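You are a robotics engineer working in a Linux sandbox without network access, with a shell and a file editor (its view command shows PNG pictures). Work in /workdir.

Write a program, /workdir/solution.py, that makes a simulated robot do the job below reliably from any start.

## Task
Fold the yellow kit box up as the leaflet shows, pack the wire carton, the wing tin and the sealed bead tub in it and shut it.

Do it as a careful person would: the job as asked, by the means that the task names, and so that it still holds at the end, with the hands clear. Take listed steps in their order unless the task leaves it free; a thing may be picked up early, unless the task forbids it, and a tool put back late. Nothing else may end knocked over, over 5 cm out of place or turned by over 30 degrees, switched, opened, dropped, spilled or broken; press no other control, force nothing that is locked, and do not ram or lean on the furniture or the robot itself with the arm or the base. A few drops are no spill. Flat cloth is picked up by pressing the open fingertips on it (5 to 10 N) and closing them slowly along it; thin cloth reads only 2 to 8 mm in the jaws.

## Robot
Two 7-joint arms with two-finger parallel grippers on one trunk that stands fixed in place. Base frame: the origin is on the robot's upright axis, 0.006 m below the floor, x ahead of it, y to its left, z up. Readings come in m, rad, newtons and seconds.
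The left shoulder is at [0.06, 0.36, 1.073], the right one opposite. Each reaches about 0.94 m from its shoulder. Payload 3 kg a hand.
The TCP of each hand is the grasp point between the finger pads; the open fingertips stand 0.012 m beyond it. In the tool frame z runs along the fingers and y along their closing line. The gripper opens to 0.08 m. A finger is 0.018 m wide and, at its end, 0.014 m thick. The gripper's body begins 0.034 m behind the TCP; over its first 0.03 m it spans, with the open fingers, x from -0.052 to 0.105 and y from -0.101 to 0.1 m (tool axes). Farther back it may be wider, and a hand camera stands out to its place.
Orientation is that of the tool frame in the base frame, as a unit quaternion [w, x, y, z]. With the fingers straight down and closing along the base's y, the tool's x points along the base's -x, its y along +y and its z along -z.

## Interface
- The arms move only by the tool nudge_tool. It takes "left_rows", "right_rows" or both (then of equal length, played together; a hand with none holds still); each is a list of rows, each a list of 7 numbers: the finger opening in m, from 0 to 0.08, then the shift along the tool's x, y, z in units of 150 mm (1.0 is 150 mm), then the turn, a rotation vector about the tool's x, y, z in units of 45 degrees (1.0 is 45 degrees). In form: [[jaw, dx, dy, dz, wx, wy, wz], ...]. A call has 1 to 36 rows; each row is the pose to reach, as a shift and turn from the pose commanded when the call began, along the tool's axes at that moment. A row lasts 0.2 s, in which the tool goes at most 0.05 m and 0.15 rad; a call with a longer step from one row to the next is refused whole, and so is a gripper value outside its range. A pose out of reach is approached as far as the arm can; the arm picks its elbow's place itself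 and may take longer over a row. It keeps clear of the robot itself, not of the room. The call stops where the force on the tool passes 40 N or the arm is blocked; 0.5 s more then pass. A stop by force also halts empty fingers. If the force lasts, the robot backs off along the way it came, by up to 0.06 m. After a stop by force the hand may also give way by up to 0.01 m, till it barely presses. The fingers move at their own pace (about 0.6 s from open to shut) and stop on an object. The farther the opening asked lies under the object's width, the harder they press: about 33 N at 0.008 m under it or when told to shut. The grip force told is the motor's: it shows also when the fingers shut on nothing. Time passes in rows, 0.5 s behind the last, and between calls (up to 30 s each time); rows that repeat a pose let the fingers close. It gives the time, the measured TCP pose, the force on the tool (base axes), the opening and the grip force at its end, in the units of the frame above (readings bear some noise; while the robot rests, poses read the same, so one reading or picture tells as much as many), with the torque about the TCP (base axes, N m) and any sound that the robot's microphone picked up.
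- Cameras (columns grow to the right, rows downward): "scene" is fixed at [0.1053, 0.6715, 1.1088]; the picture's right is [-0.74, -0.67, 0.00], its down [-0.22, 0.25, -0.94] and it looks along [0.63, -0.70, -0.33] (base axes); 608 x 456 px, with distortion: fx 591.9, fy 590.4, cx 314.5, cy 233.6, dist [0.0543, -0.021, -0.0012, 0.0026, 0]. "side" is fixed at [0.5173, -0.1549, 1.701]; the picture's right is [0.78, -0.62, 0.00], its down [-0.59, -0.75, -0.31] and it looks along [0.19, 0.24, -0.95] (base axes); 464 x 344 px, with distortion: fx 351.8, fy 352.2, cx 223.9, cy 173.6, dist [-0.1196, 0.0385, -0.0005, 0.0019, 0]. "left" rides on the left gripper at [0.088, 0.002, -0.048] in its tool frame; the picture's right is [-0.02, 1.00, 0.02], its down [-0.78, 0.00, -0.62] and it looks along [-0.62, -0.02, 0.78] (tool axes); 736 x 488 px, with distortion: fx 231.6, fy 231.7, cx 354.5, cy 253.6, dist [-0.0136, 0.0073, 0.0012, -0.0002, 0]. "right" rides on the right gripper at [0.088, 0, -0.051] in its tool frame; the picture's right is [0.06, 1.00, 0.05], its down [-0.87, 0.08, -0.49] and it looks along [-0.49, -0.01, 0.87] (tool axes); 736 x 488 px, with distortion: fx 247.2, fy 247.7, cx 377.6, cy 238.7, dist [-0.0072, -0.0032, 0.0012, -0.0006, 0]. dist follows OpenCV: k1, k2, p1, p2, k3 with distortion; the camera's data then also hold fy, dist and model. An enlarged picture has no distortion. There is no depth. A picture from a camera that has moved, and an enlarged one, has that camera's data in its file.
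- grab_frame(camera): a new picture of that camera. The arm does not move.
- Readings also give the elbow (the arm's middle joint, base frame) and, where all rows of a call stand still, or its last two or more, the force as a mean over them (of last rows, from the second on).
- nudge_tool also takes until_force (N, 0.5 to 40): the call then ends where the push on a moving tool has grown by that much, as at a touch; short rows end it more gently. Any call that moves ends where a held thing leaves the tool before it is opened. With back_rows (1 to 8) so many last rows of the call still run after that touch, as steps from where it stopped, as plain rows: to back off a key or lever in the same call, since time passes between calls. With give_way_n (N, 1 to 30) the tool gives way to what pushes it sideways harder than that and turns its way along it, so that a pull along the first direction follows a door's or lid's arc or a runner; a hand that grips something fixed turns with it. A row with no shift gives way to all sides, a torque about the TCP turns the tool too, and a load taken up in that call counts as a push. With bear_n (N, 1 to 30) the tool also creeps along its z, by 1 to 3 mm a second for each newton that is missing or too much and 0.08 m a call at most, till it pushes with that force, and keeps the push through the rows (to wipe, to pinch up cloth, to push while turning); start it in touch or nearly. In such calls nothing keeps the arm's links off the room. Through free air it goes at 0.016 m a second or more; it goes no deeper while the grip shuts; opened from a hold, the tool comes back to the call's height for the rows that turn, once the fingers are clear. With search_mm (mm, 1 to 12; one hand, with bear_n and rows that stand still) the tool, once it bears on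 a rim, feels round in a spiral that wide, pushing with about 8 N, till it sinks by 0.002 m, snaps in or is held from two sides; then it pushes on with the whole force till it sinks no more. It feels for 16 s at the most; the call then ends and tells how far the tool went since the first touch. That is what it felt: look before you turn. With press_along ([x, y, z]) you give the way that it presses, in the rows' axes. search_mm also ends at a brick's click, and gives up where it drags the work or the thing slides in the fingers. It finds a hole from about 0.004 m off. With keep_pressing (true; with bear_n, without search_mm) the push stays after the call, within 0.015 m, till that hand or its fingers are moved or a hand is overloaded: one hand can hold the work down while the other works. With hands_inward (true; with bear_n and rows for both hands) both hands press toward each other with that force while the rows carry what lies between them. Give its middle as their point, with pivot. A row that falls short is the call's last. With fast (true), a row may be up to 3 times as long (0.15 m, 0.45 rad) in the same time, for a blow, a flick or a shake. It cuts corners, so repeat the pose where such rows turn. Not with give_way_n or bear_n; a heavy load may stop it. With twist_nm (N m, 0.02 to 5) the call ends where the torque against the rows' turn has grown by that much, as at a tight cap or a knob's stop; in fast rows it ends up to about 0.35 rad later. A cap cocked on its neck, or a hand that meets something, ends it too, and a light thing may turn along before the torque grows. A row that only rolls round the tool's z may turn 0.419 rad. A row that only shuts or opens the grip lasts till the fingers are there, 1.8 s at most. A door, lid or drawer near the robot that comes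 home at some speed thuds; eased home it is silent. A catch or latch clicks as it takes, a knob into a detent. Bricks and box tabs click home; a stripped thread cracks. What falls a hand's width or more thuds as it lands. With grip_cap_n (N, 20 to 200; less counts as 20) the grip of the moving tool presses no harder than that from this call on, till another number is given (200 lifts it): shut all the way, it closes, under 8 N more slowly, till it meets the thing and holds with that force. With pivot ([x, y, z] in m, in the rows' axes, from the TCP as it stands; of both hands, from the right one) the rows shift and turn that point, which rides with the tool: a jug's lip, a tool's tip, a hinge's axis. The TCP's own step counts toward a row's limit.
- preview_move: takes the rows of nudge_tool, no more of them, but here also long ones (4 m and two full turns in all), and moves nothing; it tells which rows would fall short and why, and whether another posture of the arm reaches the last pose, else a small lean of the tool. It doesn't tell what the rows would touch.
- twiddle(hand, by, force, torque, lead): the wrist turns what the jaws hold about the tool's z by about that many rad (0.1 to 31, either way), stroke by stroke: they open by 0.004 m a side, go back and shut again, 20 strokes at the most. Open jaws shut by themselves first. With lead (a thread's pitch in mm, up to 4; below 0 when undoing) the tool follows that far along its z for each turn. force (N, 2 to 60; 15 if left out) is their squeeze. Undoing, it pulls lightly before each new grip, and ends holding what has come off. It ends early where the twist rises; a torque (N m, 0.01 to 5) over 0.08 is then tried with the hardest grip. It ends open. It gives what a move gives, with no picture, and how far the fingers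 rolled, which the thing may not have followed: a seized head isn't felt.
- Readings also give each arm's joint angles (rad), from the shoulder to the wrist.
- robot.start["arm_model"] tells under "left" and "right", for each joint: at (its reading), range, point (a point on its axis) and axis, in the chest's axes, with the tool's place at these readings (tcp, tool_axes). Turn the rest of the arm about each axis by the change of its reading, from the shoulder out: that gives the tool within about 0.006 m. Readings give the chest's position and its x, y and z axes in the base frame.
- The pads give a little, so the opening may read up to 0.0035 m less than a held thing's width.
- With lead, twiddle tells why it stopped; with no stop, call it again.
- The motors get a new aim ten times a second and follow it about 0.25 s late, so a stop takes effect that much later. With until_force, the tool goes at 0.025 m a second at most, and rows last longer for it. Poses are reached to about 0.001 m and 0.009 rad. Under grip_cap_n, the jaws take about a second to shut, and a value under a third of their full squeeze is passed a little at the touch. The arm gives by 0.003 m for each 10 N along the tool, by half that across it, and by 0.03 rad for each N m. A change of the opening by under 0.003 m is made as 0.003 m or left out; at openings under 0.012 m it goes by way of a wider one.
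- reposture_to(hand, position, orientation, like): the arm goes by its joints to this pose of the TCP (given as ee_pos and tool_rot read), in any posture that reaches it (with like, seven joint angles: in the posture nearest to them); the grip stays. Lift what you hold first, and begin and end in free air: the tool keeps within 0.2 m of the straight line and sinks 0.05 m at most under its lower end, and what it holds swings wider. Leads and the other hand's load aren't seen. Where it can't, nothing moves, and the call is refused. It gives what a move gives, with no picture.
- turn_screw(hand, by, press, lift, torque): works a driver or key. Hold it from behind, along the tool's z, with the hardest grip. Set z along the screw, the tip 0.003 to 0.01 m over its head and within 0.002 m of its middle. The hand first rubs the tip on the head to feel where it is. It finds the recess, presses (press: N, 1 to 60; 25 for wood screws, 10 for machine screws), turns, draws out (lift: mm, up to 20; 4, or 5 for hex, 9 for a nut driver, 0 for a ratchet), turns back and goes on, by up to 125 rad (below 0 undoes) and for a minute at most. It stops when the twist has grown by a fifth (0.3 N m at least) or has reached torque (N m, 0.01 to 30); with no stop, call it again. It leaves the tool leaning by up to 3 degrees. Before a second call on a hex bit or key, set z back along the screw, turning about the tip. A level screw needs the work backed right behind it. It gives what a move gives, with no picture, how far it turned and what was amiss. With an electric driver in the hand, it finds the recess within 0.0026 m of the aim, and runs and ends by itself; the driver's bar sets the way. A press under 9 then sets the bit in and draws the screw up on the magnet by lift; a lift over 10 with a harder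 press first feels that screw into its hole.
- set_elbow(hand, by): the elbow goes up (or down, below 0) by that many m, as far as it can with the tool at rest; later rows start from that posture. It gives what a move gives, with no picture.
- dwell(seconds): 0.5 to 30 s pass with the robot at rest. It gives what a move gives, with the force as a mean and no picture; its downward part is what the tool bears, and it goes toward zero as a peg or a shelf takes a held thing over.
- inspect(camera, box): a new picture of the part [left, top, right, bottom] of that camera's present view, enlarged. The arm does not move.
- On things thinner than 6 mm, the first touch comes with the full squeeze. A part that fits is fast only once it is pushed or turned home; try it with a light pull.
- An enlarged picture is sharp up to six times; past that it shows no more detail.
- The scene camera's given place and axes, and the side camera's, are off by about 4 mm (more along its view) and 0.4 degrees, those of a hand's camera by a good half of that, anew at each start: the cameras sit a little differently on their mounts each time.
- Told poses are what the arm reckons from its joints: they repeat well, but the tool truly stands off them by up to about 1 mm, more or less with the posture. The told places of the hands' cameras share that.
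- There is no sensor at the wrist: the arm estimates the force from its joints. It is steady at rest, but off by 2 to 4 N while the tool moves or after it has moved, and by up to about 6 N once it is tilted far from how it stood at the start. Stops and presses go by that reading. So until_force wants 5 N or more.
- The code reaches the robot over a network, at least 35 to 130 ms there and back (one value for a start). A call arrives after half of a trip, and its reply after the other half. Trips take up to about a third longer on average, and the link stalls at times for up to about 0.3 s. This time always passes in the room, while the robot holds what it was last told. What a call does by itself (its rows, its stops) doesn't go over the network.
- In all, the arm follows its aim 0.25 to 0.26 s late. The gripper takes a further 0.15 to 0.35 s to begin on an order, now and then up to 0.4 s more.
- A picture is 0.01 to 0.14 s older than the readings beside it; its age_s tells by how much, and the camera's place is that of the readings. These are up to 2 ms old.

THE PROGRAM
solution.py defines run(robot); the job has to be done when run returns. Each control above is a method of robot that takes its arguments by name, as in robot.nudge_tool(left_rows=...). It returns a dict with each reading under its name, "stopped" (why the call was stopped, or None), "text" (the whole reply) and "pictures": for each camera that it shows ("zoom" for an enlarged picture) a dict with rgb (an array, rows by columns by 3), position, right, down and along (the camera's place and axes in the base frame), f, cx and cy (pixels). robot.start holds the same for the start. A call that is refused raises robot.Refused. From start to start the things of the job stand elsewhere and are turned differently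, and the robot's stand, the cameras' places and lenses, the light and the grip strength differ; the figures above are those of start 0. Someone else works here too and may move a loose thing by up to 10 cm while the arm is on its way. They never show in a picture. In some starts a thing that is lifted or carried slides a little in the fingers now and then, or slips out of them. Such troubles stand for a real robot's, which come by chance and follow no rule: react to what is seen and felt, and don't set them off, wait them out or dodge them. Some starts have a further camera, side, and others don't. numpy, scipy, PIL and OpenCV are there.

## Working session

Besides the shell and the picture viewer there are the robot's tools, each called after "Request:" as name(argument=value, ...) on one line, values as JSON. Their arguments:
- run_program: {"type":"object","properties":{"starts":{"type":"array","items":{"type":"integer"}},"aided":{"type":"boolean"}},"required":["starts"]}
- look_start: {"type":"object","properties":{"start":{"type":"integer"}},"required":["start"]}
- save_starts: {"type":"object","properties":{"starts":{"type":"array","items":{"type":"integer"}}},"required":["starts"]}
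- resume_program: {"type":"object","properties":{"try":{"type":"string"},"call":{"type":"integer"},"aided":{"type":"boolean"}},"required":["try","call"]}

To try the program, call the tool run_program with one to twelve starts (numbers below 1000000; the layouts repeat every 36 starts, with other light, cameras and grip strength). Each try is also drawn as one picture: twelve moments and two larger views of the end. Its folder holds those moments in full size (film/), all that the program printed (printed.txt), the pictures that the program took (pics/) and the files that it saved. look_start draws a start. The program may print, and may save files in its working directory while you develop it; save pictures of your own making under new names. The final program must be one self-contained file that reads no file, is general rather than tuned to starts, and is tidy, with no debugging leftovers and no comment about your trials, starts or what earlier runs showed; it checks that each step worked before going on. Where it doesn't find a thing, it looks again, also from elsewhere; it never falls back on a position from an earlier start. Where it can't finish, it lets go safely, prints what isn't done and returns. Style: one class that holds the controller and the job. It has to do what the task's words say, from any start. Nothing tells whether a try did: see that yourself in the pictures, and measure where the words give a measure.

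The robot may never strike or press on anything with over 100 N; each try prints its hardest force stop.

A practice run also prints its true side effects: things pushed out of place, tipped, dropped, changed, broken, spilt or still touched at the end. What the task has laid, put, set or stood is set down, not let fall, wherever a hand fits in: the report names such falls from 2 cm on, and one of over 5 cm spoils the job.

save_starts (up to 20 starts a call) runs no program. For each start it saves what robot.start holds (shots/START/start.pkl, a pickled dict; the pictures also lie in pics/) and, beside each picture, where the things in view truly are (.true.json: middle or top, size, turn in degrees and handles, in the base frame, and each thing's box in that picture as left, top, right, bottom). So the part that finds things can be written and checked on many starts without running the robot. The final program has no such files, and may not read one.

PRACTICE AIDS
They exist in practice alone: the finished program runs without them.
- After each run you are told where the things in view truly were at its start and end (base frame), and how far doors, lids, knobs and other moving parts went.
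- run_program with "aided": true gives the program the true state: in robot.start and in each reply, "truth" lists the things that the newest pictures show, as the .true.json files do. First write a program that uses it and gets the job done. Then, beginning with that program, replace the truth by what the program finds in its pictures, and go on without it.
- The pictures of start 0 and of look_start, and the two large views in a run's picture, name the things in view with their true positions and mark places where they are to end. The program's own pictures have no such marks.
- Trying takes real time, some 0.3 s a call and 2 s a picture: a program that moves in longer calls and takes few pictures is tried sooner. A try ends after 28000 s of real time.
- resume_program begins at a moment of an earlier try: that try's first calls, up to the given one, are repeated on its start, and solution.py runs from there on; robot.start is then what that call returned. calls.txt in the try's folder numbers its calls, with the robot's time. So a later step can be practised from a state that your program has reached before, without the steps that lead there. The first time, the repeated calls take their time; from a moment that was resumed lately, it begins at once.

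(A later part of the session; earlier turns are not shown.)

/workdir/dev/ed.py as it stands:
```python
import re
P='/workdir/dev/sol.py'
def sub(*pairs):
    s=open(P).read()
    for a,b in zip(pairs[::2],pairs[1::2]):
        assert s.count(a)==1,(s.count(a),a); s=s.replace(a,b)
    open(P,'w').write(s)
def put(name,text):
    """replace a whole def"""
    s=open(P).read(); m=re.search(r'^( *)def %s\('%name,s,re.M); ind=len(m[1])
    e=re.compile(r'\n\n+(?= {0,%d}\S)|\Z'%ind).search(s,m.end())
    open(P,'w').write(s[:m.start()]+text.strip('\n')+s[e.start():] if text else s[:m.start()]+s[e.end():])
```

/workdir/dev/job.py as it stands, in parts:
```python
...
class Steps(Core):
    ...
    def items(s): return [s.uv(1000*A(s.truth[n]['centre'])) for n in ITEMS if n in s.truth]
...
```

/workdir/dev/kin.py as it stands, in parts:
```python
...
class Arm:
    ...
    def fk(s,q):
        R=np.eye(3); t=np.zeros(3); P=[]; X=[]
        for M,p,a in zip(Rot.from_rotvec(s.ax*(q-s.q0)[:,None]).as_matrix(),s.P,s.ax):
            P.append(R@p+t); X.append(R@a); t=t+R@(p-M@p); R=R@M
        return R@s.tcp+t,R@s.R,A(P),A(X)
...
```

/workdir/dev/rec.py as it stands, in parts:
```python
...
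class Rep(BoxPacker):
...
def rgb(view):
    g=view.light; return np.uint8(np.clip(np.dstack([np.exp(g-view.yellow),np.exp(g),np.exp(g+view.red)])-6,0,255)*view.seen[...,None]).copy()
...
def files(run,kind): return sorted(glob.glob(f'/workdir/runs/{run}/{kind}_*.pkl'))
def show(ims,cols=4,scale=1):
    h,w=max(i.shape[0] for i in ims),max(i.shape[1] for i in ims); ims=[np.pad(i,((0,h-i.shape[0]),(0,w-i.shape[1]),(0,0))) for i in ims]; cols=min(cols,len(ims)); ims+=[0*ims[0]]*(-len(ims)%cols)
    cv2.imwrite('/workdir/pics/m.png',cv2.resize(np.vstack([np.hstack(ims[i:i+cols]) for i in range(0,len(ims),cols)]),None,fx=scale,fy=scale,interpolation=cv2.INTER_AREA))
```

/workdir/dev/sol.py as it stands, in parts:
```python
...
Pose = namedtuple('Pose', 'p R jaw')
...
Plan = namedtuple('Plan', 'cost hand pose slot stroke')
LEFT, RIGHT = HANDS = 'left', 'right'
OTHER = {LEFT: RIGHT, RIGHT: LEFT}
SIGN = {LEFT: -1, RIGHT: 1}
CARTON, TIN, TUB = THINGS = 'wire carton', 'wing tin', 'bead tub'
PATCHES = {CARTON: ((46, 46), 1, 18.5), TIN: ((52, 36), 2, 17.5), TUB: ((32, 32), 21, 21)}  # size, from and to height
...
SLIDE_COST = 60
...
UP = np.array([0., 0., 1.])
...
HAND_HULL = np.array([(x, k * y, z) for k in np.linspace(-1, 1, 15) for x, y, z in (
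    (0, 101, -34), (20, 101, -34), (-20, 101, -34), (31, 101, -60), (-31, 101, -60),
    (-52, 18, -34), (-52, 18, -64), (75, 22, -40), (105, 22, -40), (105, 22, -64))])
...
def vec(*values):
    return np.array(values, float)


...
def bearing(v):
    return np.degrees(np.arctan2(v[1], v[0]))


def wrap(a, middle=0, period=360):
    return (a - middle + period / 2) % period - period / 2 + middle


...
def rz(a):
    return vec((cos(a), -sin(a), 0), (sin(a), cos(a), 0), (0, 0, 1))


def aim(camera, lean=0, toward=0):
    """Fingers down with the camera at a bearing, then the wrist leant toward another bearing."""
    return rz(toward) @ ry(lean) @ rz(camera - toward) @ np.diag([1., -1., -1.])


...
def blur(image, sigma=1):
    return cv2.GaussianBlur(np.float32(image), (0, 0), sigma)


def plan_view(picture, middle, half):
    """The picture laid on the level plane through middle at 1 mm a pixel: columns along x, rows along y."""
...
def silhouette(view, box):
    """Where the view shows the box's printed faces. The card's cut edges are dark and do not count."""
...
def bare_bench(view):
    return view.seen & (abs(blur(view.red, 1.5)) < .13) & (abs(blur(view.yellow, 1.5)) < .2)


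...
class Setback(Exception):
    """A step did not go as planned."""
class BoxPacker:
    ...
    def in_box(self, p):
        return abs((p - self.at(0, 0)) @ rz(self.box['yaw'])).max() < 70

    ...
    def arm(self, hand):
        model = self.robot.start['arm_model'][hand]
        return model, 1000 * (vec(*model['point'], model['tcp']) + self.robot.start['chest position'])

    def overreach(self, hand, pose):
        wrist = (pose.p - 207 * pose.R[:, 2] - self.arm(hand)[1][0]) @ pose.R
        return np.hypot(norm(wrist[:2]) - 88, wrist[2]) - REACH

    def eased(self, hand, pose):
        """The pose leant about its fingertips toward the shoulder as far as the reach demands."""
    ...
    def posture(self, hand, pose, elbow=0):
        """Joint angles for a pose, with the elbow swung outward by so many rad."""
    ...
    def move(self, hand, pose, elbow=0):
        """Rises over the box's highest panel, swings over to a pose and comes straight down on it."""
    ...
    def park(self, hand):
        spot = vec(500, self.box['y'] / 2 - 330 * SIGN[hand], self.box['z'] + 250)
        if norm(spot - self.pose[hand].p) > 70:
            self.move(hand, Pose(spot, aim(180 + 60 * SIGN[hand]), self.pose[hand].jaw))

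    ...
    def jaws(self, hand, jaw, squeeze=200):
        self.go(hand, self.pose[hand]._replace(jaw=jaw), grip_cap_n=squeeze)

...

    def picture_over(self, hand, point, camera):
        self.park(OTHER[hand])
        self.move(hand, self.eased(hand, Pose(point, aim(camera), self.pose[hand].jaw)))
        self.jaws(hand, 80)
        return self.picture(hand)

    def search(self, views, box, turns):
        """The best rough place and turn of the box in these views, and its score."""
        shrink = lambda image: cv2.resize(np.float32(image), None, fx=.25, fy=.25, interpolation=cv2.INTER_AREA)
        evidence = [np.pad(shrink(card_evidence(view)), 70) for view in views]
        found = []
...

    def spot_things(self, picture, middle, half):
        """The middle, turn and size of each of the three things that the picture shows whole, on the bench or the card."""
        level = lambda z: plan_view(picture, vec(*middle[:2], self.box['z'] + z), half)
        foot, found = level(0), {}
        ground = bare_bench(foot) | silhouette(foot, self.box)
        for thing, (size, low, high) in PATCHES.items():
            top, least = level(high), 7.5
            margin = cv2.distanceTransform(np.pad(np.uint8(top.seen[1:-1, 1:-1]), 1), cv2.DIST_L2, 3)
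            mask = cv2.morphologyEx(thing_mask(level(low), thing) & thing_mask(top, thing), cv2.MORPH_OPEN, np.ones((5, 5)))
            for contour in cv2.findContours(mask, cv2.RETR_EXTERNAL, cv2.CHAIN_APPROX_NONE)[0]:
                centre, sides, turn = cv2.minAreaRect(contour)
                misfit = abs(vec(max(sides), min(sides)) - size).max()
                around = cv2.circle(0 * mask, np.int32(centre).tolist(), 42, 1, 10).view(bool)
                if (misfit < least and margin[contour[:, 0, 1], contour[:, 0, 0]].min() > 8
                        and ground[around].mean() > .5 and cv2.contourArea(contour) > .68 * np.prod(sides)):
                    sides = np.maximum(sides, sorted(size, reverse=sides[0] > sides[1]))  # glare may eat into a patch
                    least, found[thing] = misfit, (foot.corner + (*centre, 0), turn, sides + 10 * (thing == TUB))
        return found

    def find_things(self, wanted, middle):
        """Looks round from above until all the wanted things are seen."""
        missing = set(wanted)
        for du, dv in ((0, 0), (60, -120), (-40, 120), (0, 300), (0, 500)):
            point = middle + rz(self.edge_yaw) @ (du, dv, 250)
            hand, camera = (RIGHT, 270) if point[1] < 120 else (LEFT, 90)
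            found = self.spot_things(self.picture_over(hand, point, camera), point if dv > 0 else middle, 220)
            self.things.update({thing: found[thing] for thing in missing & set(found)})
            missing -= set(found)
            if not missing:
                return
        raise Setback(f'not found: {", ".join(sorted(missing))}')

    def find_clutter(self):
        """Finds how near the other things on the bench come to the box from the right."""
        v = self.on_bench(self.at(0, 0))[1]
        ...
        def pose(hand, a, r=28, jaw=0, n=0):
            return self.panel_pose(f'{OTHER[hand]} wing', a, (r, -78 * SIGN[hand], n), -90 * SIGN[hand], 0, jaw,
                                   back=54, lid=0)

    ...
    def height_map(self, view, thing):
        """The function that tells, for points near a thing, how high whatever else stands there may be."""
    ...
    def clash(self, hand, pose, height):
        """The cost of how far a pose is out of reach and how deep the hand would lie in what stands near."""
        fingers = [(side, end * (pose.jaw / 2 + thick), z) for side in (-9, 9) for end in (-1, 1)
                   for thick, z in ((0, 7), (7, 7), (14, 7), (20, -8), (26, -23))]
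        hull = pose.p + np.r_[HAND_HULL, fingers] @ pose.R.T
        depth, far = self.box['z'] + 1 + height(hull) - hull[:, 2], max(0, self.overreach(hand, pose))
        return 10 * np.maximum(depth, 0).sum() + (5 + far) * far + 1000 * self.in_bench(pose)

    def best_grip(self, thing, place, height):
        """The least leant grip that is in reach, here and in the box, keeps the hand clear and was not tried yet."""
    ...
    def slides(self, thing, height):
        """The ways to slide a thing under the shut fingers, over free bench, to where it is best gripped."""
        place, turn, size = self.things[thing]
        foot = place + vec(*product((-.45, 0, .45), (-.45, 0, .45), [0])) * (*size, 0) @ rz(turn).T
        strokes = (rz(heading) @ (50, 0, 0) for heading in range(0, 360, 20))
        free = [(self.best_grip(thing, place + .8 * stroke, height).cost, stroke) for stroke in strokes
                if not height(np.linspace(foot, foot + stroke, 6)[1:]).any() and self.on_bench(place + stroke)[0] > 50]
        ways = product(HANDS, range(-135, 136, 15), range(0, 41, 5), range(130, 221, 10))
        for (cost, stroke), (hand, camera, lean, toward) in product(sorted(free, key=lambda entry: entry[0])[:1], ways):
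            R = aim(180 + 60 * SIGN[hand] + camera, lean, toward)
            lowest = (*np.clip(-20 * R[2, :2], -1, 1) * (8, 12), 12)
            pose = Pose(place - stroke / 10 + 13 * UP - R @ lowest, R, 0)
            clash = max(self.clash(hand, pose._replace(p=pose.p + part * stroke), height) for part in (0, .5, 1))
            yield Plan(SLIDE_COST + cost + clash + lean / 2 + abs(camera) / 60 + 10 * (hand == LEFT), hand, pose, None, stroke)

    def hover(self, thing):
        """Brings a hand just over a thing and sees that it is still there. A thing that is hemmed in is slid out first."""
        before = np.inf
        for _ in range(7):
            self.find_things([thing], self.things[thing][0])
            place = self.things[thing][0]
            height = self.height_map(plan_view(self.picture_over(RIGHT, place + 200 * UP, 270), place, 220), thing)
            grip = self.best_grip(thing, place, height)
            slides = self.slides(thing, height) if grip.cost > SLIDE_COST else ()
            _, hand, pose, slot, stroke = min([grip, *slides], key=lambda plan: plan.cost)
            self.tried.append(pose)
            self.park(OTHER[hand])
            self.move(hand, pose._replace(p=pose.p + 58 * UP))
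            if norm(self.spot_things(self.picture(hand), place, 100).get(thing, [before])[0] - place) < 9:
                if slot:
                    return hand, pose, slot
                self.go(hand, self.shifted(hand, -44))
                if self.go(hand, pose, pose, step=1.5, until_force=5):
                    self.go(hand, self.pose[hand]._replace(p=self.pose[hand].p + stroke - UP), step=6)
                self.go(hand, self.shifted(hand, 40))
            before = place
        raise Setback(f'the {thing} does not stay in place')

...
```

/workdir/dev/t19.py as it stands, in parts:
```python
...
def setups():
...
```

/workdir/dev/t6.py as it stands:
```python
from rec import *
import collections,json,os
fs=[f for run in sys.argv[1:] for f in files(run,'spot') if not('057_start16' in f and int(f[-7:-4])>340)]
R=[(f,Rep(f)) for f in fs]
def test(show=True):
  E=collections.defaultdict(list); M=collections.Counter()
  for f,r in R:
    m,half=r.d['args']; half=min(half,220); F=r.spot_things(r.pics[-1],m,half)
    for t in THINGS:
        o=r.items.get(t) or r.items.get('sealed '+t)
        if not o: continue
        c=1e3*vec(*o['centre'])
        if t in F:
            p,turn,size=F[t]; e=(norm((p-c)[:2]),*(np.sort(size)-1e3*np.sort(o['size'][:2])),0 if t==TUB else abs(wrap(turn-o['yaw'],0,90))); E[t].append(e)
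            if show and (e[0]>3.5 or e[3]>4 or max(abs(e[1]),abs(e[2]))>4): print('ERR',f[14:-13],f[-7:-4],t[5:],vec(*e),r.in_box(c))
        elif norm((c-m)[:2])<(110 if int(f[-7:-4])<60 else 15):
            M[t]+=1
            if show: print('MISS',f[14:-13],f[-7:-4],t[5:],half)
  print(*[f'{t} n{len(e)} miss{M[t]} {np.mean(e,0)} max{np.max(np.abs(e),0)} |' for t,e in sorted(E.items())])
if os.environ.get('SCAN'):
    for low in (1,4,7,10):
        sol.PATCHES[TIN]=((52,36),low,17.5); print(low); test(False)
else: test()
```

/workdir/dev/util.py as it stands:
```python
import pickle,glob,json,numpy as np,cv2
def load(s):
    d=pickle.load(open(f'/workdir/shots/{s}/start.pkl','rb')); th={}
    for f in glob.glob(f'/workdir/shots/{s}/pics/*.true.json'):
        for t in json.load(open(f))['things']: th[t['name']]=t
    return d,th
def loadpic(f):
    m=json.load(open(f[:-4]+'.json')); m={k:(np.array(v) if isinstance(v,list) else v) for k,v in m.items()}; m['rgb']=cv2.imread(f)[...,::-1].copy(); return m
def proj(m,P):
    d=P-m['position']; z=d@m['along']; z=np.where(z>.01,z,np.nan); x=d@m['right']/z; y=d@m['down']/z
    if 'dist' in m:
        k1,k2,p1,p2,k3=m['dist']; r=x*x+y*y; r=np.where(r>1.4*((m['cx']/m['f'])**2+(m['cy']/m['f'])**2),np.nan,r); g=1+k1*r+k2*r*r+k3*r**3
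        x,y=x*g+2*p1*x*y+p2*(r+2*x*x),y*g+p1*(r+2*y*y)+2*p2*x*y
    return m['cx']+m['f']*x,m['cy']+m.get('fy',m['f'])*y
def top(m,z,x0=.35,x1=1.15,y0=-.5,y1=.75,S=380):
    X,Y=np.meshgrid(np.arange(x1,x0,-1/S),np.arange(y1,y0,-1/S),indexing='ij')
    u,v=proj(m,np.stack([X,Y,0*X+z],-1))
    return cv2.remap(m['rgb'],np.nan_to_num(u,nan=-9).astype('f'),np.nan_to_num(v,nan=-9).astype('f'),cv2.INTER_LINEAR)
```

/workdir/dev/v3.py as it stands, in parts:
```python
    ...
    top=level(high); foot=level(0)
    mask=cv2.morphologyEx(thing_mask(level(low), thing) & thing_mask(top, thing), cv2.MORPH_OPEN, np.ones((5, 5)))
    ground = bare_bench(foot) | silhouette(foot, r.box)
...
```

View /workdir/pics/m.png

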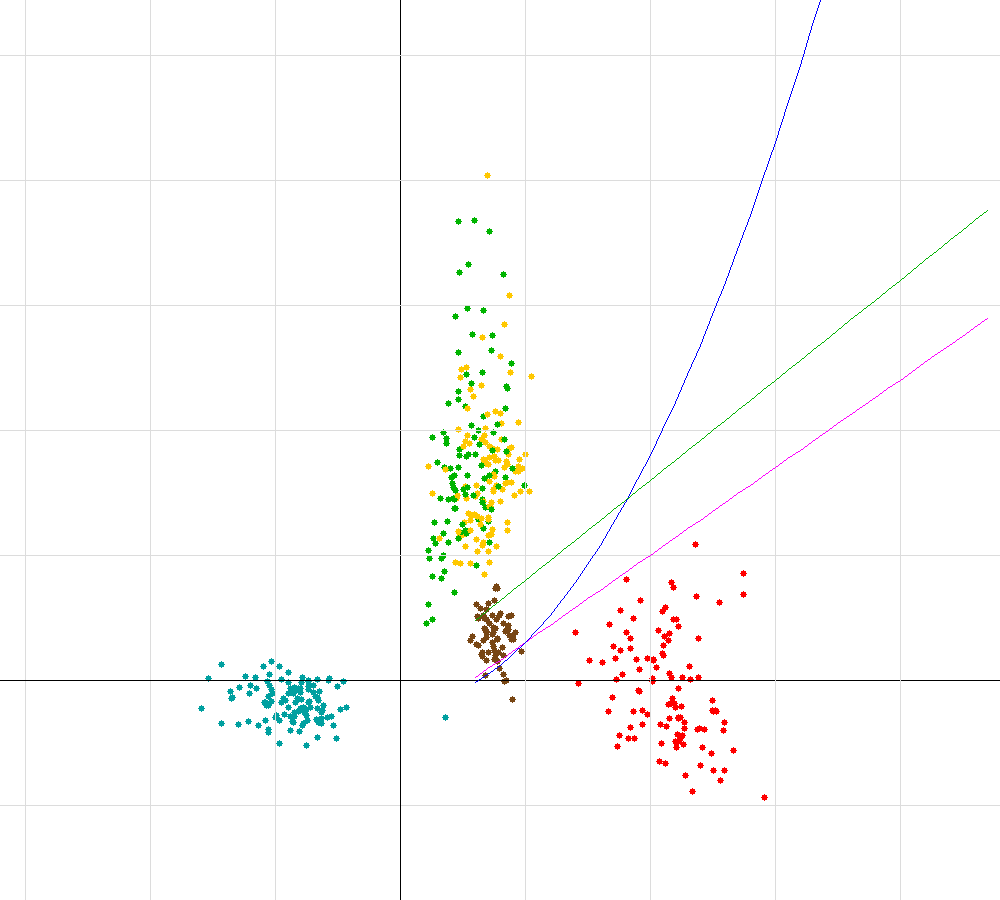

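```bash
cd /workdir/dev && cat > t20.py <<'E'
"""spot_things on start pictures"""
from t19 import *
import collections
E=collections.defaultdict(list); M=collections.defaultdict(list)
for n,h,r,p,th in setups():
    if h==LEFT and 0: continue
    O={t:th.get(t) or th.get('sealed '+t) for t in THINGS}; m=1e3*np.mean([o['centre'] for o in O.values() if o],0); F=r.spot_things(p,m,220)
    for t,o in O.items():
        if not o: continue
        c=1e3*vec(*o['centre']); ray=c-p['eye']
        if t in F:
            q,turn,size=F[t]; e=(norm((q-c)[:2]),*(np.sort(size)-1e3*np.sort(o['size'][:2])),0 if t==TUB else abs(wrap(turn-o['yaw'],0,90)))
            if e[0]>20: print('FALSE',n,h,t,q)
            else: E[t].append(e)
        elif plan_view(p,c,45).seen.all() and norm(ray[:2])/-ray[2]<1.3: M[t].append(f'{n}{h[0]}')
for t,e in sorted(E.items()): print(f'{t} n{len(e)} {np.mean(e,0)} max{np.max(np.abs(e),0)} miss',*M[t])
E
python3 t20.py; python3 t6.py '06[1679]_*' '07[2-5]_*' | tail -1
python3 - <<'E'
from ed import *
put('thing_mask','''
def thing_mask(view, thing, strength):
    """The small patches of the carton's red, the tin's teal or the yellow of the tub's label, lettering included."""
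    red, yellow = blur(view.red), blur(view.yellow)
    coloured = np.uint8(view.seen & {CARTON: (red > .3 * strength) & (yellow < red ** 2 - .1),
                                     TIN: (red < -.16 * strength) & (yellow < -red),
                                     TUB: (yellow > .15 * strength) & (yellow > .8 * red)}[thing])
    mask = 0 * coloured
    for outline in cv2.findContours(coloured, cv2.RETR_LIST, cv2.CHAIN_APPROX_NONE)[0]:
        if -6000 < cv2.contourArea(outline, oriented=True) < 0:
            cv2.fillPoly(mask, [outline], 1)
    return mask
''')
put('spot_things','''
    def spot_things(self, picture, middle, half):
        """The middle, turn and size of each of the three things that the picture shows whole, on the bench or the card."""
        level = lambda z: plan_view(picture, vec(*middle[:2], self.box['z'] + z), half)
        foot, found = level(0), {}
        ground = bare_bench(foot) | silhouette(foot, self.box)
        for thing, (size, low, high) in PATCHES.items():
            bottom, top, least = level(low), level(high), 7.5
            margin = cv2.distanceTransform(np.pad(np.uint8(top.seen[1:-1, 1:-1]), 1), cv2.DIST_L2, 3)
            for strength in (1, .6, 1.8):
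                mask = thing_mask(bottom, thing, strength) & thing_mask(top, thing, strength)
                mask = cv2.morphologyEx(mask, cv2.MORPH_OPEN, np.ones((5, 5)))
                for contour in cv2.findContours(mask, cv2.RETR_EXTERNAL, cv2.CHAIN_APPROX_NONE)[0]:
                    centre, sides, turn = cv2.minAreaRect(contour)
                    usual = sorted(size, reverse=sides[0] > sides[1])
                    misfit = abs(vec(*sides) - usual).max() + 3 * (strength != 1)
                    around = cv2.circle(0 * mask, np.int32(centre).tolist(), 42, 1, 10).view(bool)
                    if (misfit < least and margin[contour[:, 0, 1], contour[:, 0, 0]].min() > 8
                            and ground[around].mean() > .5 and cv2.contourArea(contour) > .68 * np.prod(sides)):
                        sides = np.maximum(sides, usual) + 10 * (thing == TUB)  # glare may eat into a patch
                        least, found[thing] = misfit, (foot.corner + (*centre, 0), turn, sides)
        return found
''')
E
python3 t20.py; python3 t6.py '06[1679]_*' '07[2-5]_*'
```

```text
bead tub n111 [4.2 0.7 1.  0. ] max[11.2  3.   5.   0. ] miss 76r 119r
wing tin n110 [3.9 0.8 0.6 0.7] max[12.6  4.2  4.   4. ] miss 126l
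wire carton n114 [4.2 2.2 3.1 0.7] max[12.5  5.9  7.   4. ] miss 8r 112l
bead tub n135 miss30 [1.6 0.7 1.  0. ] max[5.1 3.  4.  0. ] | wing tin n151 miss22 [1.3 0.6 0.5 0.5] max[5.6 3.1 4.  2. ] | wire carton n171 miss13 [1.9 1.7 2.3 0.6] max[22.   4.   4.8  4. ] |
bead tub n112 [4.2 0.5 0.8 0. ] max[11.2  3.   5.   0. ] miss 76r 119r
wing tin n114 [4.1 0.6 0.4 0.7] max[12.6  4.2  5.2  6.6] miss 126l
wire carton n117 [4.2 1.  1.8 0.6] max[12.5  4.6  6.3  3. ] miss 8r 112l
MISS 061_start1 402 tub 220
MISS 061_start1 443 tin 100
MISS 061_start1 458 tin 100
MISS 061_start16 336 tub 220
ERR 061_start16 393 tub [4.8 1.  1.  0. ] True
MISS 061_start2 028 tub 220
ERR 061_start2 031 carton [2.  3.4 4.4 0.7] False
MISS 061_start2 327 tub 220
MISS 061_start3 029 tub 220
MISS 061_start3 317 tin 220
ERR 061_start3 347 tub [3.6 0.9 0.9 0. ] False
MISS 061_start3 392 tub 220
ERR 061_start6 445 carton [21.3 -2.   2.1  2.6] True
ERR 061_start6 460 carton [20.5 -2.   2.1  2.6] True
MISS 061_start8 345 tin 220
ERR 066_start10 029 tub [ 5.1 -3.  -2.   0. ] False
MISS 066_start10 336 tub 220
ERR 066_start10 411 carton [2.1 3.6 4.2 0.2] False
MISS 066_start11 390 tub 220
ERR 066_start11 393 carton [0.6 2.3 4.8 0.1] False
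ERR 066_start11 440 carton [1.3 2.8 4.2 0.8] False
ERR 066_start4 029 tub [4.3 3.  3.  0. ] False
MISS 066_start7 029 tin 220
MISS 066_start7 339 tub 220
MISS 066_start7 442 carton 220
MISS 066_start9 359 tub 220
MISS 066_start9 387 tub 220
MISS 066_start9 415 tub 220
MISS 067_start11 359 tub 220
ERR 067_start11 362 carton [0.7 2.8 4.8 0.3] False
MISS 067_start13 328 tub 220
MISS 067_start4 325 tub 220
ERR 067_start4 405 tin [ 5.6 -1.  -2.   1.3] False
ERR 067_start5 031 carton [0.6 3.5 4.2 0.2] False
ERR 067_start5 316 carton [1.3 2.2 4.1 0.2] False
MISS 067_start9 359 tub 220
MISS 069_start12 319 carton 220
MISS 069_start14 028 tub 220
MISS 069_start14 343 carton 220
ERR 069_start14 394 carton [5.9 1.5 2.  0.5] True
MISS 069_start14 394 tub 220
ERR 069_start14 397 carton [13.  -1.   3.9  0. ] True
MISS 069_start15 029 tub 220
MISS 069_start15 333 tub 220
ERR 069_start15 371 tub [4.2 0.  1.  0. ] True
MISS 069_start17 342 tub 220
MISS 069_start18 343 tin 220
MISS 069_start18 358 tin 220
MISS 069_start18 393 tub 220
MISS 069_start19 029 tub 220
MISS 072_start15 412 tin 100
MISS 072_start15 424 tin 100
MISS 075_start37 429 tub 220
ERR 075_start37 466 tub [ 4.6 -1.   0.   0. ] True
ERR 075_start37 519 tub [ 4.2 -0.1  0.6  0. ] True
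MISS 075_start39 029 tub 220
MISS 075_start39 048 tub 220
MISS 075_start39 051 tub 220
ERR 075_start39 398 tub [4.1 0.  1.  0. ] False
MISS 075_start39 438 tub 220
MISS 075_start42 029 carton 220
MISS 075_start42 384 carton 220
ERR 075_start42 473 carton [19.2 -2.  -2.   2.6] True
MISS 075_start44 367 tin 220
ERR 075_start44 443 tub [ 4.4 -0.1 -0.1  0. ] False
MISS 075_start51 029 tub 220
ERR 075_start51 062 tub [ 3.6 -1.  -1.   0. ] False
MISS 075_start52 056 tub 220
bead tub n141 miss30 [1.7 0.7 1.  0. ] max[5.1 3.  4.  0. ] | wing tin n165 miss10 [1.3 0.5 0.5 0.5] max[5.6 3.  4.  2. ] | wire carton n183 miss5 [1.8 1.3 1.9 0.6] max[21.3  4.   4.8  4. ] |
```

```bash
cd /workdir/dev && cat > t21.py <<'E'
from rec import *
im=np.full((700,700,3),255,np.uint8); xy=lambda a:(int(350+a[0]*230),int(350-a[1]*230))
for k in np.arange(-1.5,1.6,.5):
    cv2.line(im,xy((k,-2)),xy((k,2)),(220,)*3 if k else (0,0,0)); cv2.line(im,xy((-2,k)),xy((2,k)),(220,)*3 if k else (0,0,0))
for f in [f for run in ('06[1679]_*','075_*') for f in files(run,'spot')+files(run,'look')[:8]]:
    r=Rep(f,'after'); o=r.items.get('sealed bead tub')
    if not o: continue
    c=1e3*vec(*o['centre'][:2],o['foot_top_z'][1])
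    if r.in_box(c): continue
    for p in r.pics[-2:]:
        v=plan_view(p,c,9)
        if v.seen.all():
            ray=c-p['eye']; y=np.median(v.yellow); cv2.circle(im,xy(ray/-ray[2]),3,(0,0,255) if y<.2 else (0,200,255) if y<.35 else (0,170,0),-1)
cv2.imwrite('/workdir/pics/m.png',im)
E
python3 t21.py
```

```text
(no output)
```

View /workdir/pics/m.png

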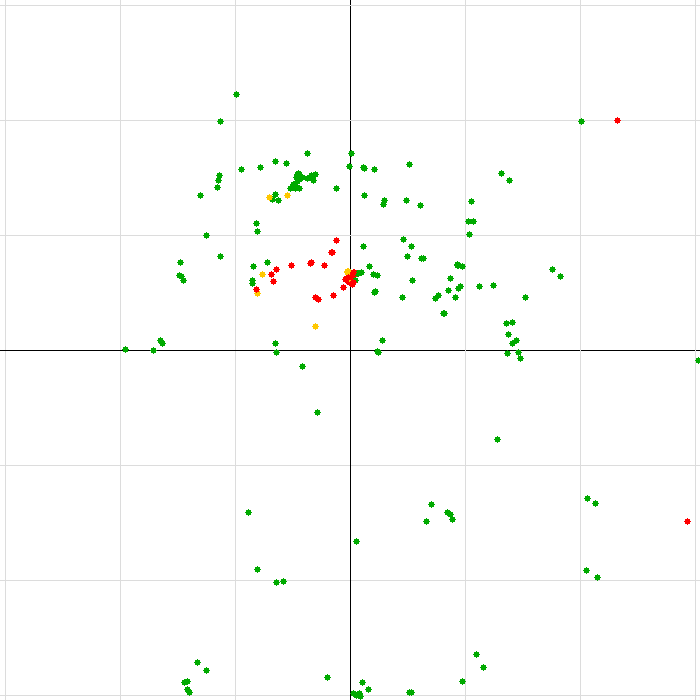

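```bash
cd /workdir && sed -n '863p;865p' runs/075_start44/solution.py; dev/L 075_start44 | tail -22 | cut -c1-150; dev/I 075_start44 tub; dev/F 075_start44 440 452 q | cut -c1-120; dev/F 075_start44 462 480 q | cut -c1-120; ls runs/075_start44/pics | tail -4
```

```text
            self.find_things([thing], self.things[thing][0])
            height = self.height_map(plan_view(self.picture_over(RIGHT, place + 200 * UP, 270), place, 220), thing)
 378 spot tin [-0.4 -1. ] -0 [-0. -0.]
 399 look 646,23,66 err -1.4 -0.2 0.0 ba=40/40
== 399 t=833 pack the wire carton
 403 spot carton [ 0.9 -0.5] -2 [1. 3.] tub [-0.1 -1.5] -35 [0. 0.]
 411 spot carton [ 1.4 -1. ] -2 [2. 2.]
 431 look 646,24,66 err -0.4 0.3 0.4 ba=40/40
== 431 t=885 pack the bead tub
 435 spot tub [-0.1 -1.1] -35 [0. 0.]
 443 spot tub [-3.1 -3.1] 10 [-0. -0.]
 450 spot tub [-1.1 -1.1] -32 [0. 0.]
451 pack:892 hover:865 reposture_to was refused: it found no way there; nothing moved
 SETBACK 451 ['pack:892', 'hover:865'] reposture_to was refused: it found no way there; nothing moved
 462 look 646,24,66 err -0.4 0.3 0.4 ba=40/40
 478 look 644,66,66 err -0.2 0.6 0.0
480 pack:892 hover:863 reposture_to was refused: it found no way there; nothing moved
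 SETBACK 480 ['pack:892', 'hover:863'] reposture_to was refused: it found no way there; nothing moved
 490 look 644,66,66 err 0.3 0.6 0.0 ba=38/39
492 pack:892 hover:863 reposture_to was refused: it found no way there; nothing moved
 SETBACK 492 ['pack:892', 'hover:863'] reposture_to was refused: it found no way there; nothing moved
 503 look 644,66,66 err 0.3 0.6 0.0 ba=38/39
END 508 t=1007
  x=644 y=65 z=745 ya=66 fl=46 rbe=94 ri=89 ba=39 rfe=90 le=90 lbe=92 fr=89 to=81 lfe=90 in=98
007 [0.904, -0.152, 0.755] -55.0 0
450 [0.965, -0.08, 0.755] -58.0 0
440 ('right', [0.22, 1.0, 0.04, 0.93, -0.04, 0.79, -1.31], [899.0, -154.0, 961.0], [-1.2, 2.4, -0.5])
441 ('right', [0.24, 0.95, -0.01, 1.14, -0.38, 0.39, -0.25], [912.0, -158.0, 961.0], [0.4, 0.6, -0.2])
442 ('right', [0.26, 1.19, -0.07, 1.02, -0.39, 0.27, -0.18], [912.0, -158.0, 836.0], [-1.5, 0.3, -1.0])
443
444 ('right', [0.27, 1.31, -0.08, 0.92, -0.38, 0.26, -0.18], [912.0, -157.0, 792.0], [-0.8, 0.4, 1.7])
445 ('right', [0.27, 1.36, -0.09, 0.87, -0.38, 0.26, -0.18], [912.0, -158.0, 778.0], [-0.7, 0.1, 0.5])
446 ('right', [0.27, 1.24, -0.08, 0.98, -0.38, 0.26, -0.18], [912.0, -158.0, 817.0], [0.0, -0.2, -0.7])
447 ('right', [0.24, 0.95, -0.02, 1.14, -0.37, 0.39, -0.26], [912.0, -158.0, 961.0], [0.7, 0.9, 0.8])
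448 ('right', [0.23, 0.94, 0.01, 0.97, -0.01, 0.78, -1.33], [898.0, -154.0, 995.0], [0.4, 1.1, 0.7])
449 ('right', [0.23, 0.94, 0.01, 0.97, -0.01, 0.78, -1.33], [898.0, -154.0, 995.0], [0.4, 1.0, 0.5])
450
452 ('left', [0.06, -0.22, -0.02, 2.52, -0.0, 0.84, -1.0], [500.0, 342.0, 996.0], [-0.5, -0.8, -0.7])
462
463 ('left', [0.57, 0.3, -0.05, 1.79, 0.02, 1.05, 1.64], [609.0, 40.0, 1027.0], [-0.2, -2.0, -0.5])
464 ('left', [0.38, 0.52, 0.03, 1.61, -0.02, 1.0, 0.01], [690.0, 88.0, 961.0], [-0.1, -0.7, 0.1])
465 ('left', [0.4, 0.74, 0.0, 1.64, -0.0, 0.75, -0.0], [690.0, 88.0, 818.0], [0.8, -1.0, -0.3])
466 ('left', [0.4, 0.83, 0.0, 1.62, -0.0, 0.7, 0.0], [690.0, 88.0, 778.0], [-0.7, -1.1, 0.4])
467 ('left', [0.4, 0.83, 0.01, 1.62, -0.0, 0.7, -0.0], [690.0, 88.0, 778.0], [-0.9, -1.1, 0.4])
468 ('left', [0.38, 0.83, 0.03, 1.62, 0.02, 0.7, -0.03], [690.0, 89.0, 778.0], [-0.1, -1.0, -0.9])
469 ('left', [0.32, 0.78, 0.03, 1.7, 0.02, 0.66, -0.1], [689.0, 129.0, 779.0], [-0.6, -1.6, -0.3])
470 ('left', [0.32, 0.78, 0.03, 1.7, 0.02, 0.66, -0.1], [689.0, 129.0, 779.0], [-0.4, -0.8, 0.3])
471 ('left', [0.31, 0.7, 0.03, 1.72, 0.02, 0.73, -0.1], [689.0, 131.0, 823.0], [0.5, -1.4, -1.2])
472 ('left', [0.3, 0.48, 0.04, 1.69, 0.02, 0.97, -0.09], [689.0, 131.0, 961.0], [1.7, -1.8, -0.3])
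473 ('left', [0.44, 0.24, 0.03, 1.87, -0.01, 1.03, -1.53], [608.0, 81.0, 1027.0], [-0.5, -0.9, -0.4])
474 ('left', [0.44, 0.24, 0.03, 1.88, -0.01, 1.03, -1.53], [607.0, 81.0, 1026.0], [-0.2, -1.5, -0.6])
475
476 ('left', [0.5, 0.24, -0.03, 1.87, 0.01, 1.03, 1.6], [607.0, 81.0, 1026.0], [-0.6, -0.6, -0.5])
477 ('left', [0.5, 0.24, -0.03, 1.87, 0.01, 1.03, 1.6], [607.0, 81.0, 1026.0], [-0.7, -0.6, -0.5])
478
479 ('left', [0.0, -0.22, -0.01, 2.52, -0.0, 0.84, -1.05], [500.0, 363.0, 997.0], [-0.4, -1.5, -1.8])
562_scene.json
562_scene.png
563_side.json
563_side.png
```

```bash
cd /workdir/dev && cat > t22.py <<'E'
from rec import *
import kin
from util import load
class Rob: start=load(16)[0]
r=Rep('/workdir/runs/075_start44/spot_450.pkl'); r.robot=Rob; r.tried=[]
np.set_printoptions(precision=2)
r.things.update(r.spot_things(r.pics[-1],*r.d['args'])); place=r.things[TUB][0]
for z in(200,250):
    p=r.eased(RIGHT,Pose(place+z*UP,aim(270),80)); q=r.posture(RIGHT,p); t,R,P,X=kin.ARM[RIGHT].fk(q); print(p.p,p.R[:,2],q,t-p.p,norm(P[5]-P[0]))
v=plan_view(r.pics[-1],place,220); H=r.height_map(v,TUB)
d=lambda g:f" | cost {g.cost:.0f} {g.hand[0]} cam {bearing(g.pose.R[:,0]):.0f} lean {np.degrees(np.arccos(min(1,-g.pose.R[2,2]))):.0f}>{bearing(-g.pose.R[:,2]):.0f} far {r.overreach(g.hand,g.pose):.0f} {g.stroke} {r.posture(g.hand,g.pose)}"
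print(d(r.best_grip(TUB,place,H))); print(d(min(r.slides(TUB,H),key=lambda p:p.cost)))
for lean in (40,50,55,60,65,70):
    R=aim(17,lean,197); p=Pose(place+13*UP-R@(-8,0,12),R,0); q=r.posture(RIGHT,p); print(lean,round(r.overreach(RIGHT,p)),q,norm(kin.ARM[RIGHT].fk(q)[0]-p.p).round(),(p.p+HAND_HULL@R.T)[:,2].min()-r.box['z'])
rows,cols=np.indices(v.seen.shape); h=H(v.corner+np.dstack([cols,rows,0*rows])+.5).T
show([rgb(v),np.dstack([np.uint8(h*3)]*3)],2,1.2)
import json
for n in range(20):
    _,th=load(n); o=[th[k]['centre'] for k in('wire carton','wing tin','sealed bead tub')]; print(n,max(round(1e3*np.hypot(c[0]-.06,c[1]+.36)) for c in o),end='; ')
print([(k,v['centre'],v['size']) for k,v in load(8)[1].items() if 'leaf' in k])
E
python3 t22.py
```

```text
[956.66 -83.31 943.83] [ 0.6   0.19 -0.78] [ 0.22  1.25  0.39  0.48  2.64 -0.53  2.03] [-102.41  -33.01   -8.77] 719.4677802493188
[956.66 -83.31 993.83] [ 0.6   0.19 -0.78] [ 0.23  1.17  0.32  0.52  2.71 -0.53  2.03] [-101.71  -32.18  -17.23] 719.1897566188069
 | cost 9108 r cam -150 lean 28>-150 far 87 None [ 0.25  1.54  0.13  0.47  0.01  0.6  -0.31]
 | cost 9063 r cam 13 lean 40>-160 far 74 [-46.98 -17.1    0.  ] [ 0.56  1.43 -0.43  0.81  1.57  0.26  2.03]
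40 70 [ 0.3   1.58 -0.    0.47 -0.    0.37 -3.14] 49.0 19.95538955726522
50 63 [ 0.3   1.63 -0.    0.47 -0.    0.18 -3.13] 44.0 8.862274548345795
55 64 [ 0.3   1.65 -0.01  0.47 -0.    0.08 -3.13] 44.0 3.3418261234324973
60 67 [ 0.3   1.67 -0.01  0.47 -0.   -0.02 -3.13] 46.0 -2.1051177665153773
65 72 [ 0.3   1.68 -0.02  0.5  -0.   -0.13 -3.12] 49.0 -7.437102589540473
70 79 [ 0.    1.68  0.89  0.47 -2.81  0.16 -1.28] 58.0 -12.613548721599159
0 833; 1 816; 2 719; 3 730; 4 844; 5 791; 6 820; 7 663; 8 869; 9 745; 10 807; 11 755; 12 786; 13 693; 14 676; 15 845; 16 717; 17 823; 18 764; 19 757; []
```

View /workdir/pics/m.png

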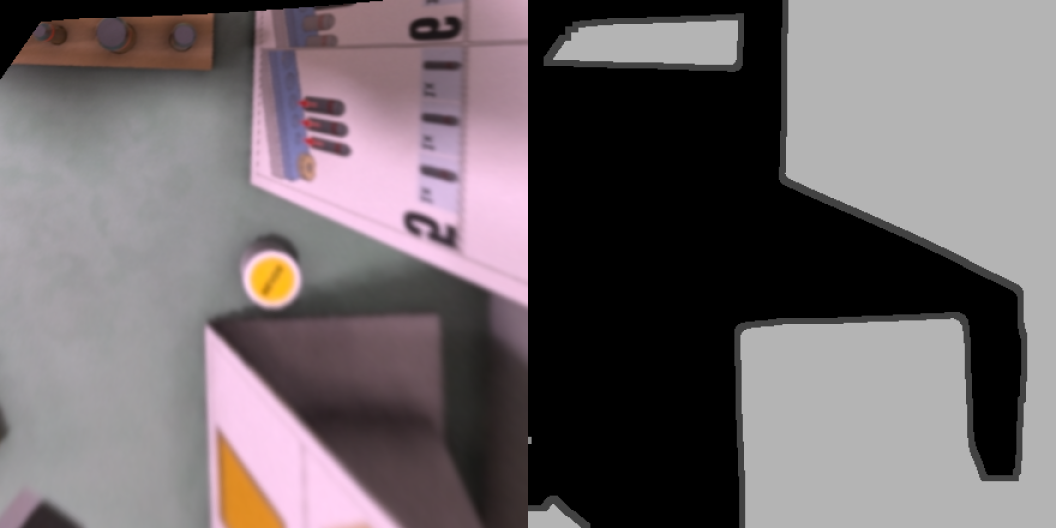

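```bash
cd /workdir/dev && python3 - <<'E'
from ed import *
put('picture_over','''
    def picture_over(self, hand, point, camera):
        """A picture with the fingers pointing down from a point, or from as near to it as the arm reaches."""
        pose = Pose(point, aim(camera), self.pose[hand].jaw)
        short = rz(bearing(point - self.arm(hand)[1][0])) @ (max(0, self.overreach(hand, pose)), 0, 0)
        self.park(OTHER[hand])
        self.move(hand, pose._replace(p=point - short))
        self.jaws(hand, 80)
        return self.picture(hand)
''')
put('find_things','''
    def find_things(self, wanted, middle):
        """Looks round from above, and from several sides for the glare, until all the wanted things are seen."""
        missing = set(wanted)
        for du, dv, side in ((-40, 0, 10), (0, -110, 80), (0, 0, 150), (-40, -120, 10), (-40, 120, 10), (0, 300, 60), (0, 500, 60)):
            point = middle + rz(self.edge_yaw) @ (du, dv, 250)
            hand = RIGHT if point[1] < 120 else LEFT
            picture = self.picture_over(hand, point, 180 + SIGN[hand] * side)
            found = self.spot_things(picture, point if dv > 0 else middle, 220)
            self.things.update({thing: found[thing] for thing in missing & set(found)})
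            missing -= set(found)
            if not missing:
                return
        raise Setback(f'not found: {", ".join(sorted(missing))}')
''')
sub("range(0, 41, 5), range(130","range(0, 51, 5), range(130",
"""            _, hand, pose, slot, stroke = min([grip, *slides], key=lambda plan: plan.cost)
""","""            cost, hand, pose, slot, stroke = min([grip, *slides], key=lambda plan: plan.cost)
            if self.clash(hand, pose, height) > 600:
                raise Setback(f'no hand can get at the {thing}')
""","            cost, hand, pose, slot, stroke = min(","            _, hand, pose, slot, stroke = min(",
"yield Plan(SLIDE_COST + cost + clash","yield Plan(SLIDE_COST + min(cost, 100) + clash")
E
cat > ../solution.py <<'E'
def run(robot):
    for t in robot.grab_frame(camera='right')['truth']:
        if 'tub' in t['name']: print(t)
E
```

```text
(no output)
```

Request:
resume_program(try="075_start44", call=444, aided=true)

```text
start 44: the program ran to its end; ended at 908 s after 1 calls; force stops 0; side effects: none; picture: runs/078_start44/film.png
truly, at the start (base frame, m): yellow kit box middle [0.691, 0.189, 0.747], turned 166.0 degrees; wire carton middle [0.778, -0.136, 0.755], turned 2.0 degrees; yellow kit box inside top [0.691, 0.187, 0.748], turned 166.0 degrees; wing tin middle [0.65, -0.162, 0.754], turned 170.0 degrees; sealed bead tub middle [0.904, -0.152, 0.755], turned -55.0 degrees; round punch middle [0.652, -0.276, 0.777], turned -88.0 degrees; round punch middle [0.701, -0.274, 0.777], turned -88.0 degrees; round punch middle [0.749, -0.272, 0.777], turned -88.0 degrees; round punch middle [0.798, -0.271, 0.777], turned -88.0 degrees; punch stand middle [0.773, -0.271, 0.754], turned -88.0 degrees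; yellow kit box lid flap middle [0.626, -0.071, 0.747], turned to 0.0 degrees (shut 90.0, open 0.0); yellow kit box right back ear middle [0.572, 0.122, 0.747], turned to 0.0 degrees (shut 90.0, open 0.0); yellow kit box right side middle [0.595, 0.213, 0.747], turned to -0.0 degrees (shut 90.0, open 0.0); guide plate middle [0.649, -0.448, 0.752], turned -97.0 degrees; round punch middle [0.846, -0.269, 0.777], turned -88.0 degrees; yellow kit box right lid wing middle [0.559, 0.03, 0.747], turned to 0.0 degrees (shut 90.0, open 0.0)
truly, at the end (base frame, m): yellow kit box middle [0.646, 0.024, 0.747], turned 66.0 degrees; wire carton middle [0.625, 0.053, 0.758], turned -22.0 degrees; yellow kit box inside top [0.645, 0.024, 0.748], turned 66.0 degrees; wing tin middle [0.676, 0.029, 0.757], turned -115.0 degrees; sealed bead tub middle [0.965, -0.08, 0.755], turned -58.0 degrees; round punch middle [0.895, -0.267, 0.777], turned -88.0 degrees; round punch middle [0.846, -0.269, 0.777], turned -88.0 degrees; round punch middle [0.798, -0.271, 0.777], turned -88.0 degrees; punch stand middle [0.773, -0.271, 0.754], turned -88.0 degrees; round punch middle [0.749, -0.272, 0.777], turned -88.0 degrees; round punch middle [0.701, -0.274, 0.777], turned -88.0 degrees; cutter leaflet middle [1.055, -0.357, 0.878], turned -88.0 degrees; yellow kit box left front ear middle [0.69, -0.048, 0.769], turned to 89.6 degrees (shut 90.0, open 0.0); yellow kit box right lid wing middle [0.536, 0.169, 0.82], turned to 0.3 degrees (shut 90.0, open 0.0); yellow kit box front wall middle [0.712, -0.005, 0.769], turned to 89.4 degrees (shut 90.0, open 0.0); yellow kit box wall top middle [0.709, -0.004, 0.792], turned to 81.3 degrees (shut 90.0, open 0.0)
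truly, parts that move: yellow kit box lid flap turns from 90 (shut) to 0 (open) degrees: 0 at the start, -2.2 to 50 on the way, 45.6 at the end; yellow kit box right back ear turns from 90 (shut) to 0 (open) degrees: 0 at the start, 0 to 159.2 on the way, 94 at the end; yellow kit box right side turns from 90 (shut) to 0 (open) degrees: -0 at the start, -0 to 133.8 on the way, 89.1 at the end; yellow kit box right lid wing turns from 90 (shut) to 0 (open) degrees: 0 at the start, 0 to 0.4 on the way, 0.3 at the end; yellow kit box back wall turns from 90 (shut) to 0 (open) degrees: -0 at the start, -1.3 to 40.5 on the way, 39.6 at the end; yellow kit box right front ear turns from 90 (shut) to 0 (open) degrees: -0 at the start, -0 to 141.7 on the way, 89.6 at the end; yellow kit box lid turns from 90 (shut) to 0 (open) degrees: -0 at the start, -2.6 to 9.9 on the way, 0.2 at the end; yellow kit box left side turns from 90 (shut) to 0 (open) degrees: -0 at the start, -0 to 119.6 on the way, 90 at the end
{'name': 'sealed bead tub', 'centre': [0.965, -0.08, 0.755], 'size': [0.044, 0.044, 0.019], 'yaw': -58.0, 'tilt': 0, 'foot_top_z': [0.745, 0.764]}
```

```bash
cd /workdir && dev/B; dev/F 075_start42 276 312; dev/F 075_start37 282 296
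```

```text
276 roll_front:698 hold l F1 o39.7 e0  
277 roll_front:698 hold l F3 o2.8 g40 e1  le=80
278 roll_front:698 go l F2 o2.8 g40 e1  le=87
279 roll_front:707 move r F2 o35.7 e0  
280 roll_front:707 move r F3 o35.7  
281 roll_front:707 move r F2 o35.7 e1  
282 roll_front:708 go r F5 o35.3 e2  lfe=94 ri=84 fr=91 to=70 rfe=110 in=14
283 roll_front:710 go r F8 o35.3 e6  ri=90 to=80 in=19
284 roll_front:711 release l F2 o29.8 e1  to=85
285 roll_front:711 release l F1 o29.8 e0  
286 roll_front:712 park l F2 o29.8 e0  rfe=107 in=16
287 roll_front:712 park l F1 o29.8  
288 roll_front:713 go r F32 o35.0 e20  x=537 y=237 in=21
289 roll_front:714 go r F5 o28.5 e2  x=533 y=233 le=90 lfe=90 to=97 rfe=90 in=56
290 roll_front:715 go r F3 o19.5 g10 e1  to=83 in=83
291 roll_front:716 go r F4 o9.3 g40 e1  to=73 in=107
292 roll_front:718 release r F2 o40.3 e1  
293 roll_front:718 release r F2 o40.3 e0  
294 look:1073 look r F3 o40.3 e1  
295 look:1073 look r F3 o40.3  
296 look:1073 look l F1 o29.8  
297 look:1073 look l F2 o80.0 e0  
298 look:1073 look   
299 look:1073 look l F1 o80.0  
300 look:1073 look l F1 o80.0 e0  
301 look:1073 look   
302 lock_front:725 park l F2 o80.0  
303 lock_front:726 move r F3 o30.1 e0  
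304 lock_front:726 move r F2 o30.1  
305 lock_front:726 move r F1 o30.1 e0  
306 lock_front:727 go r F1 o30.1 e1  
307 lock_front:728 jaws r F1 o9.3 g40 e1  
308 lock_front:729 release r F1 o30.1 e1  in=104
309 lock_front:729 release r F2 o30.1 e0  
310 lock_front:730 jaws r F2 o0.0 e0  
311 lock_front:731 go r F12 o0.0 e7 heard: click, click to=80 in=98
312 lock_front:732 go r F3 o0.0 e1  
282 raise_front:688 grip r F3 o30.0  
283 raise_front:688 grip r F4 o30.0 e0  
284 raise_front:688 grip r F5 o30.0 e0  
285 raise_front:688 grip r F5 o2.8 g42 e0  
286 raise_front:689 crease r F7 o2.8 g42 e2  x=557 lfe=99 fr=91 to=7 rfe=92
287 raise_front:689 crease   lfe=107
288 raise_front:689 crease r F5 o2.8 g42 e0  x=553 lfe=87 fr=59 to=-0 rfe=84
289 raise_front:690 release r F5 o29.8 e0  fr=52
290 raise_front:690 release r F4 o29.8 e0  
291 raise_front:691 park r F4 o29.8 e1  
292 raise_front:691 park r F1 o29.8  y=214
293 raise_front:692 release l F2 o29.8 e0  le=71
294 raise_front:692 release l F4 o29.8 e1  
295 look:1073 look l F3 o29.8 e1  
296 look:1073 look l F3 o29.8  
```

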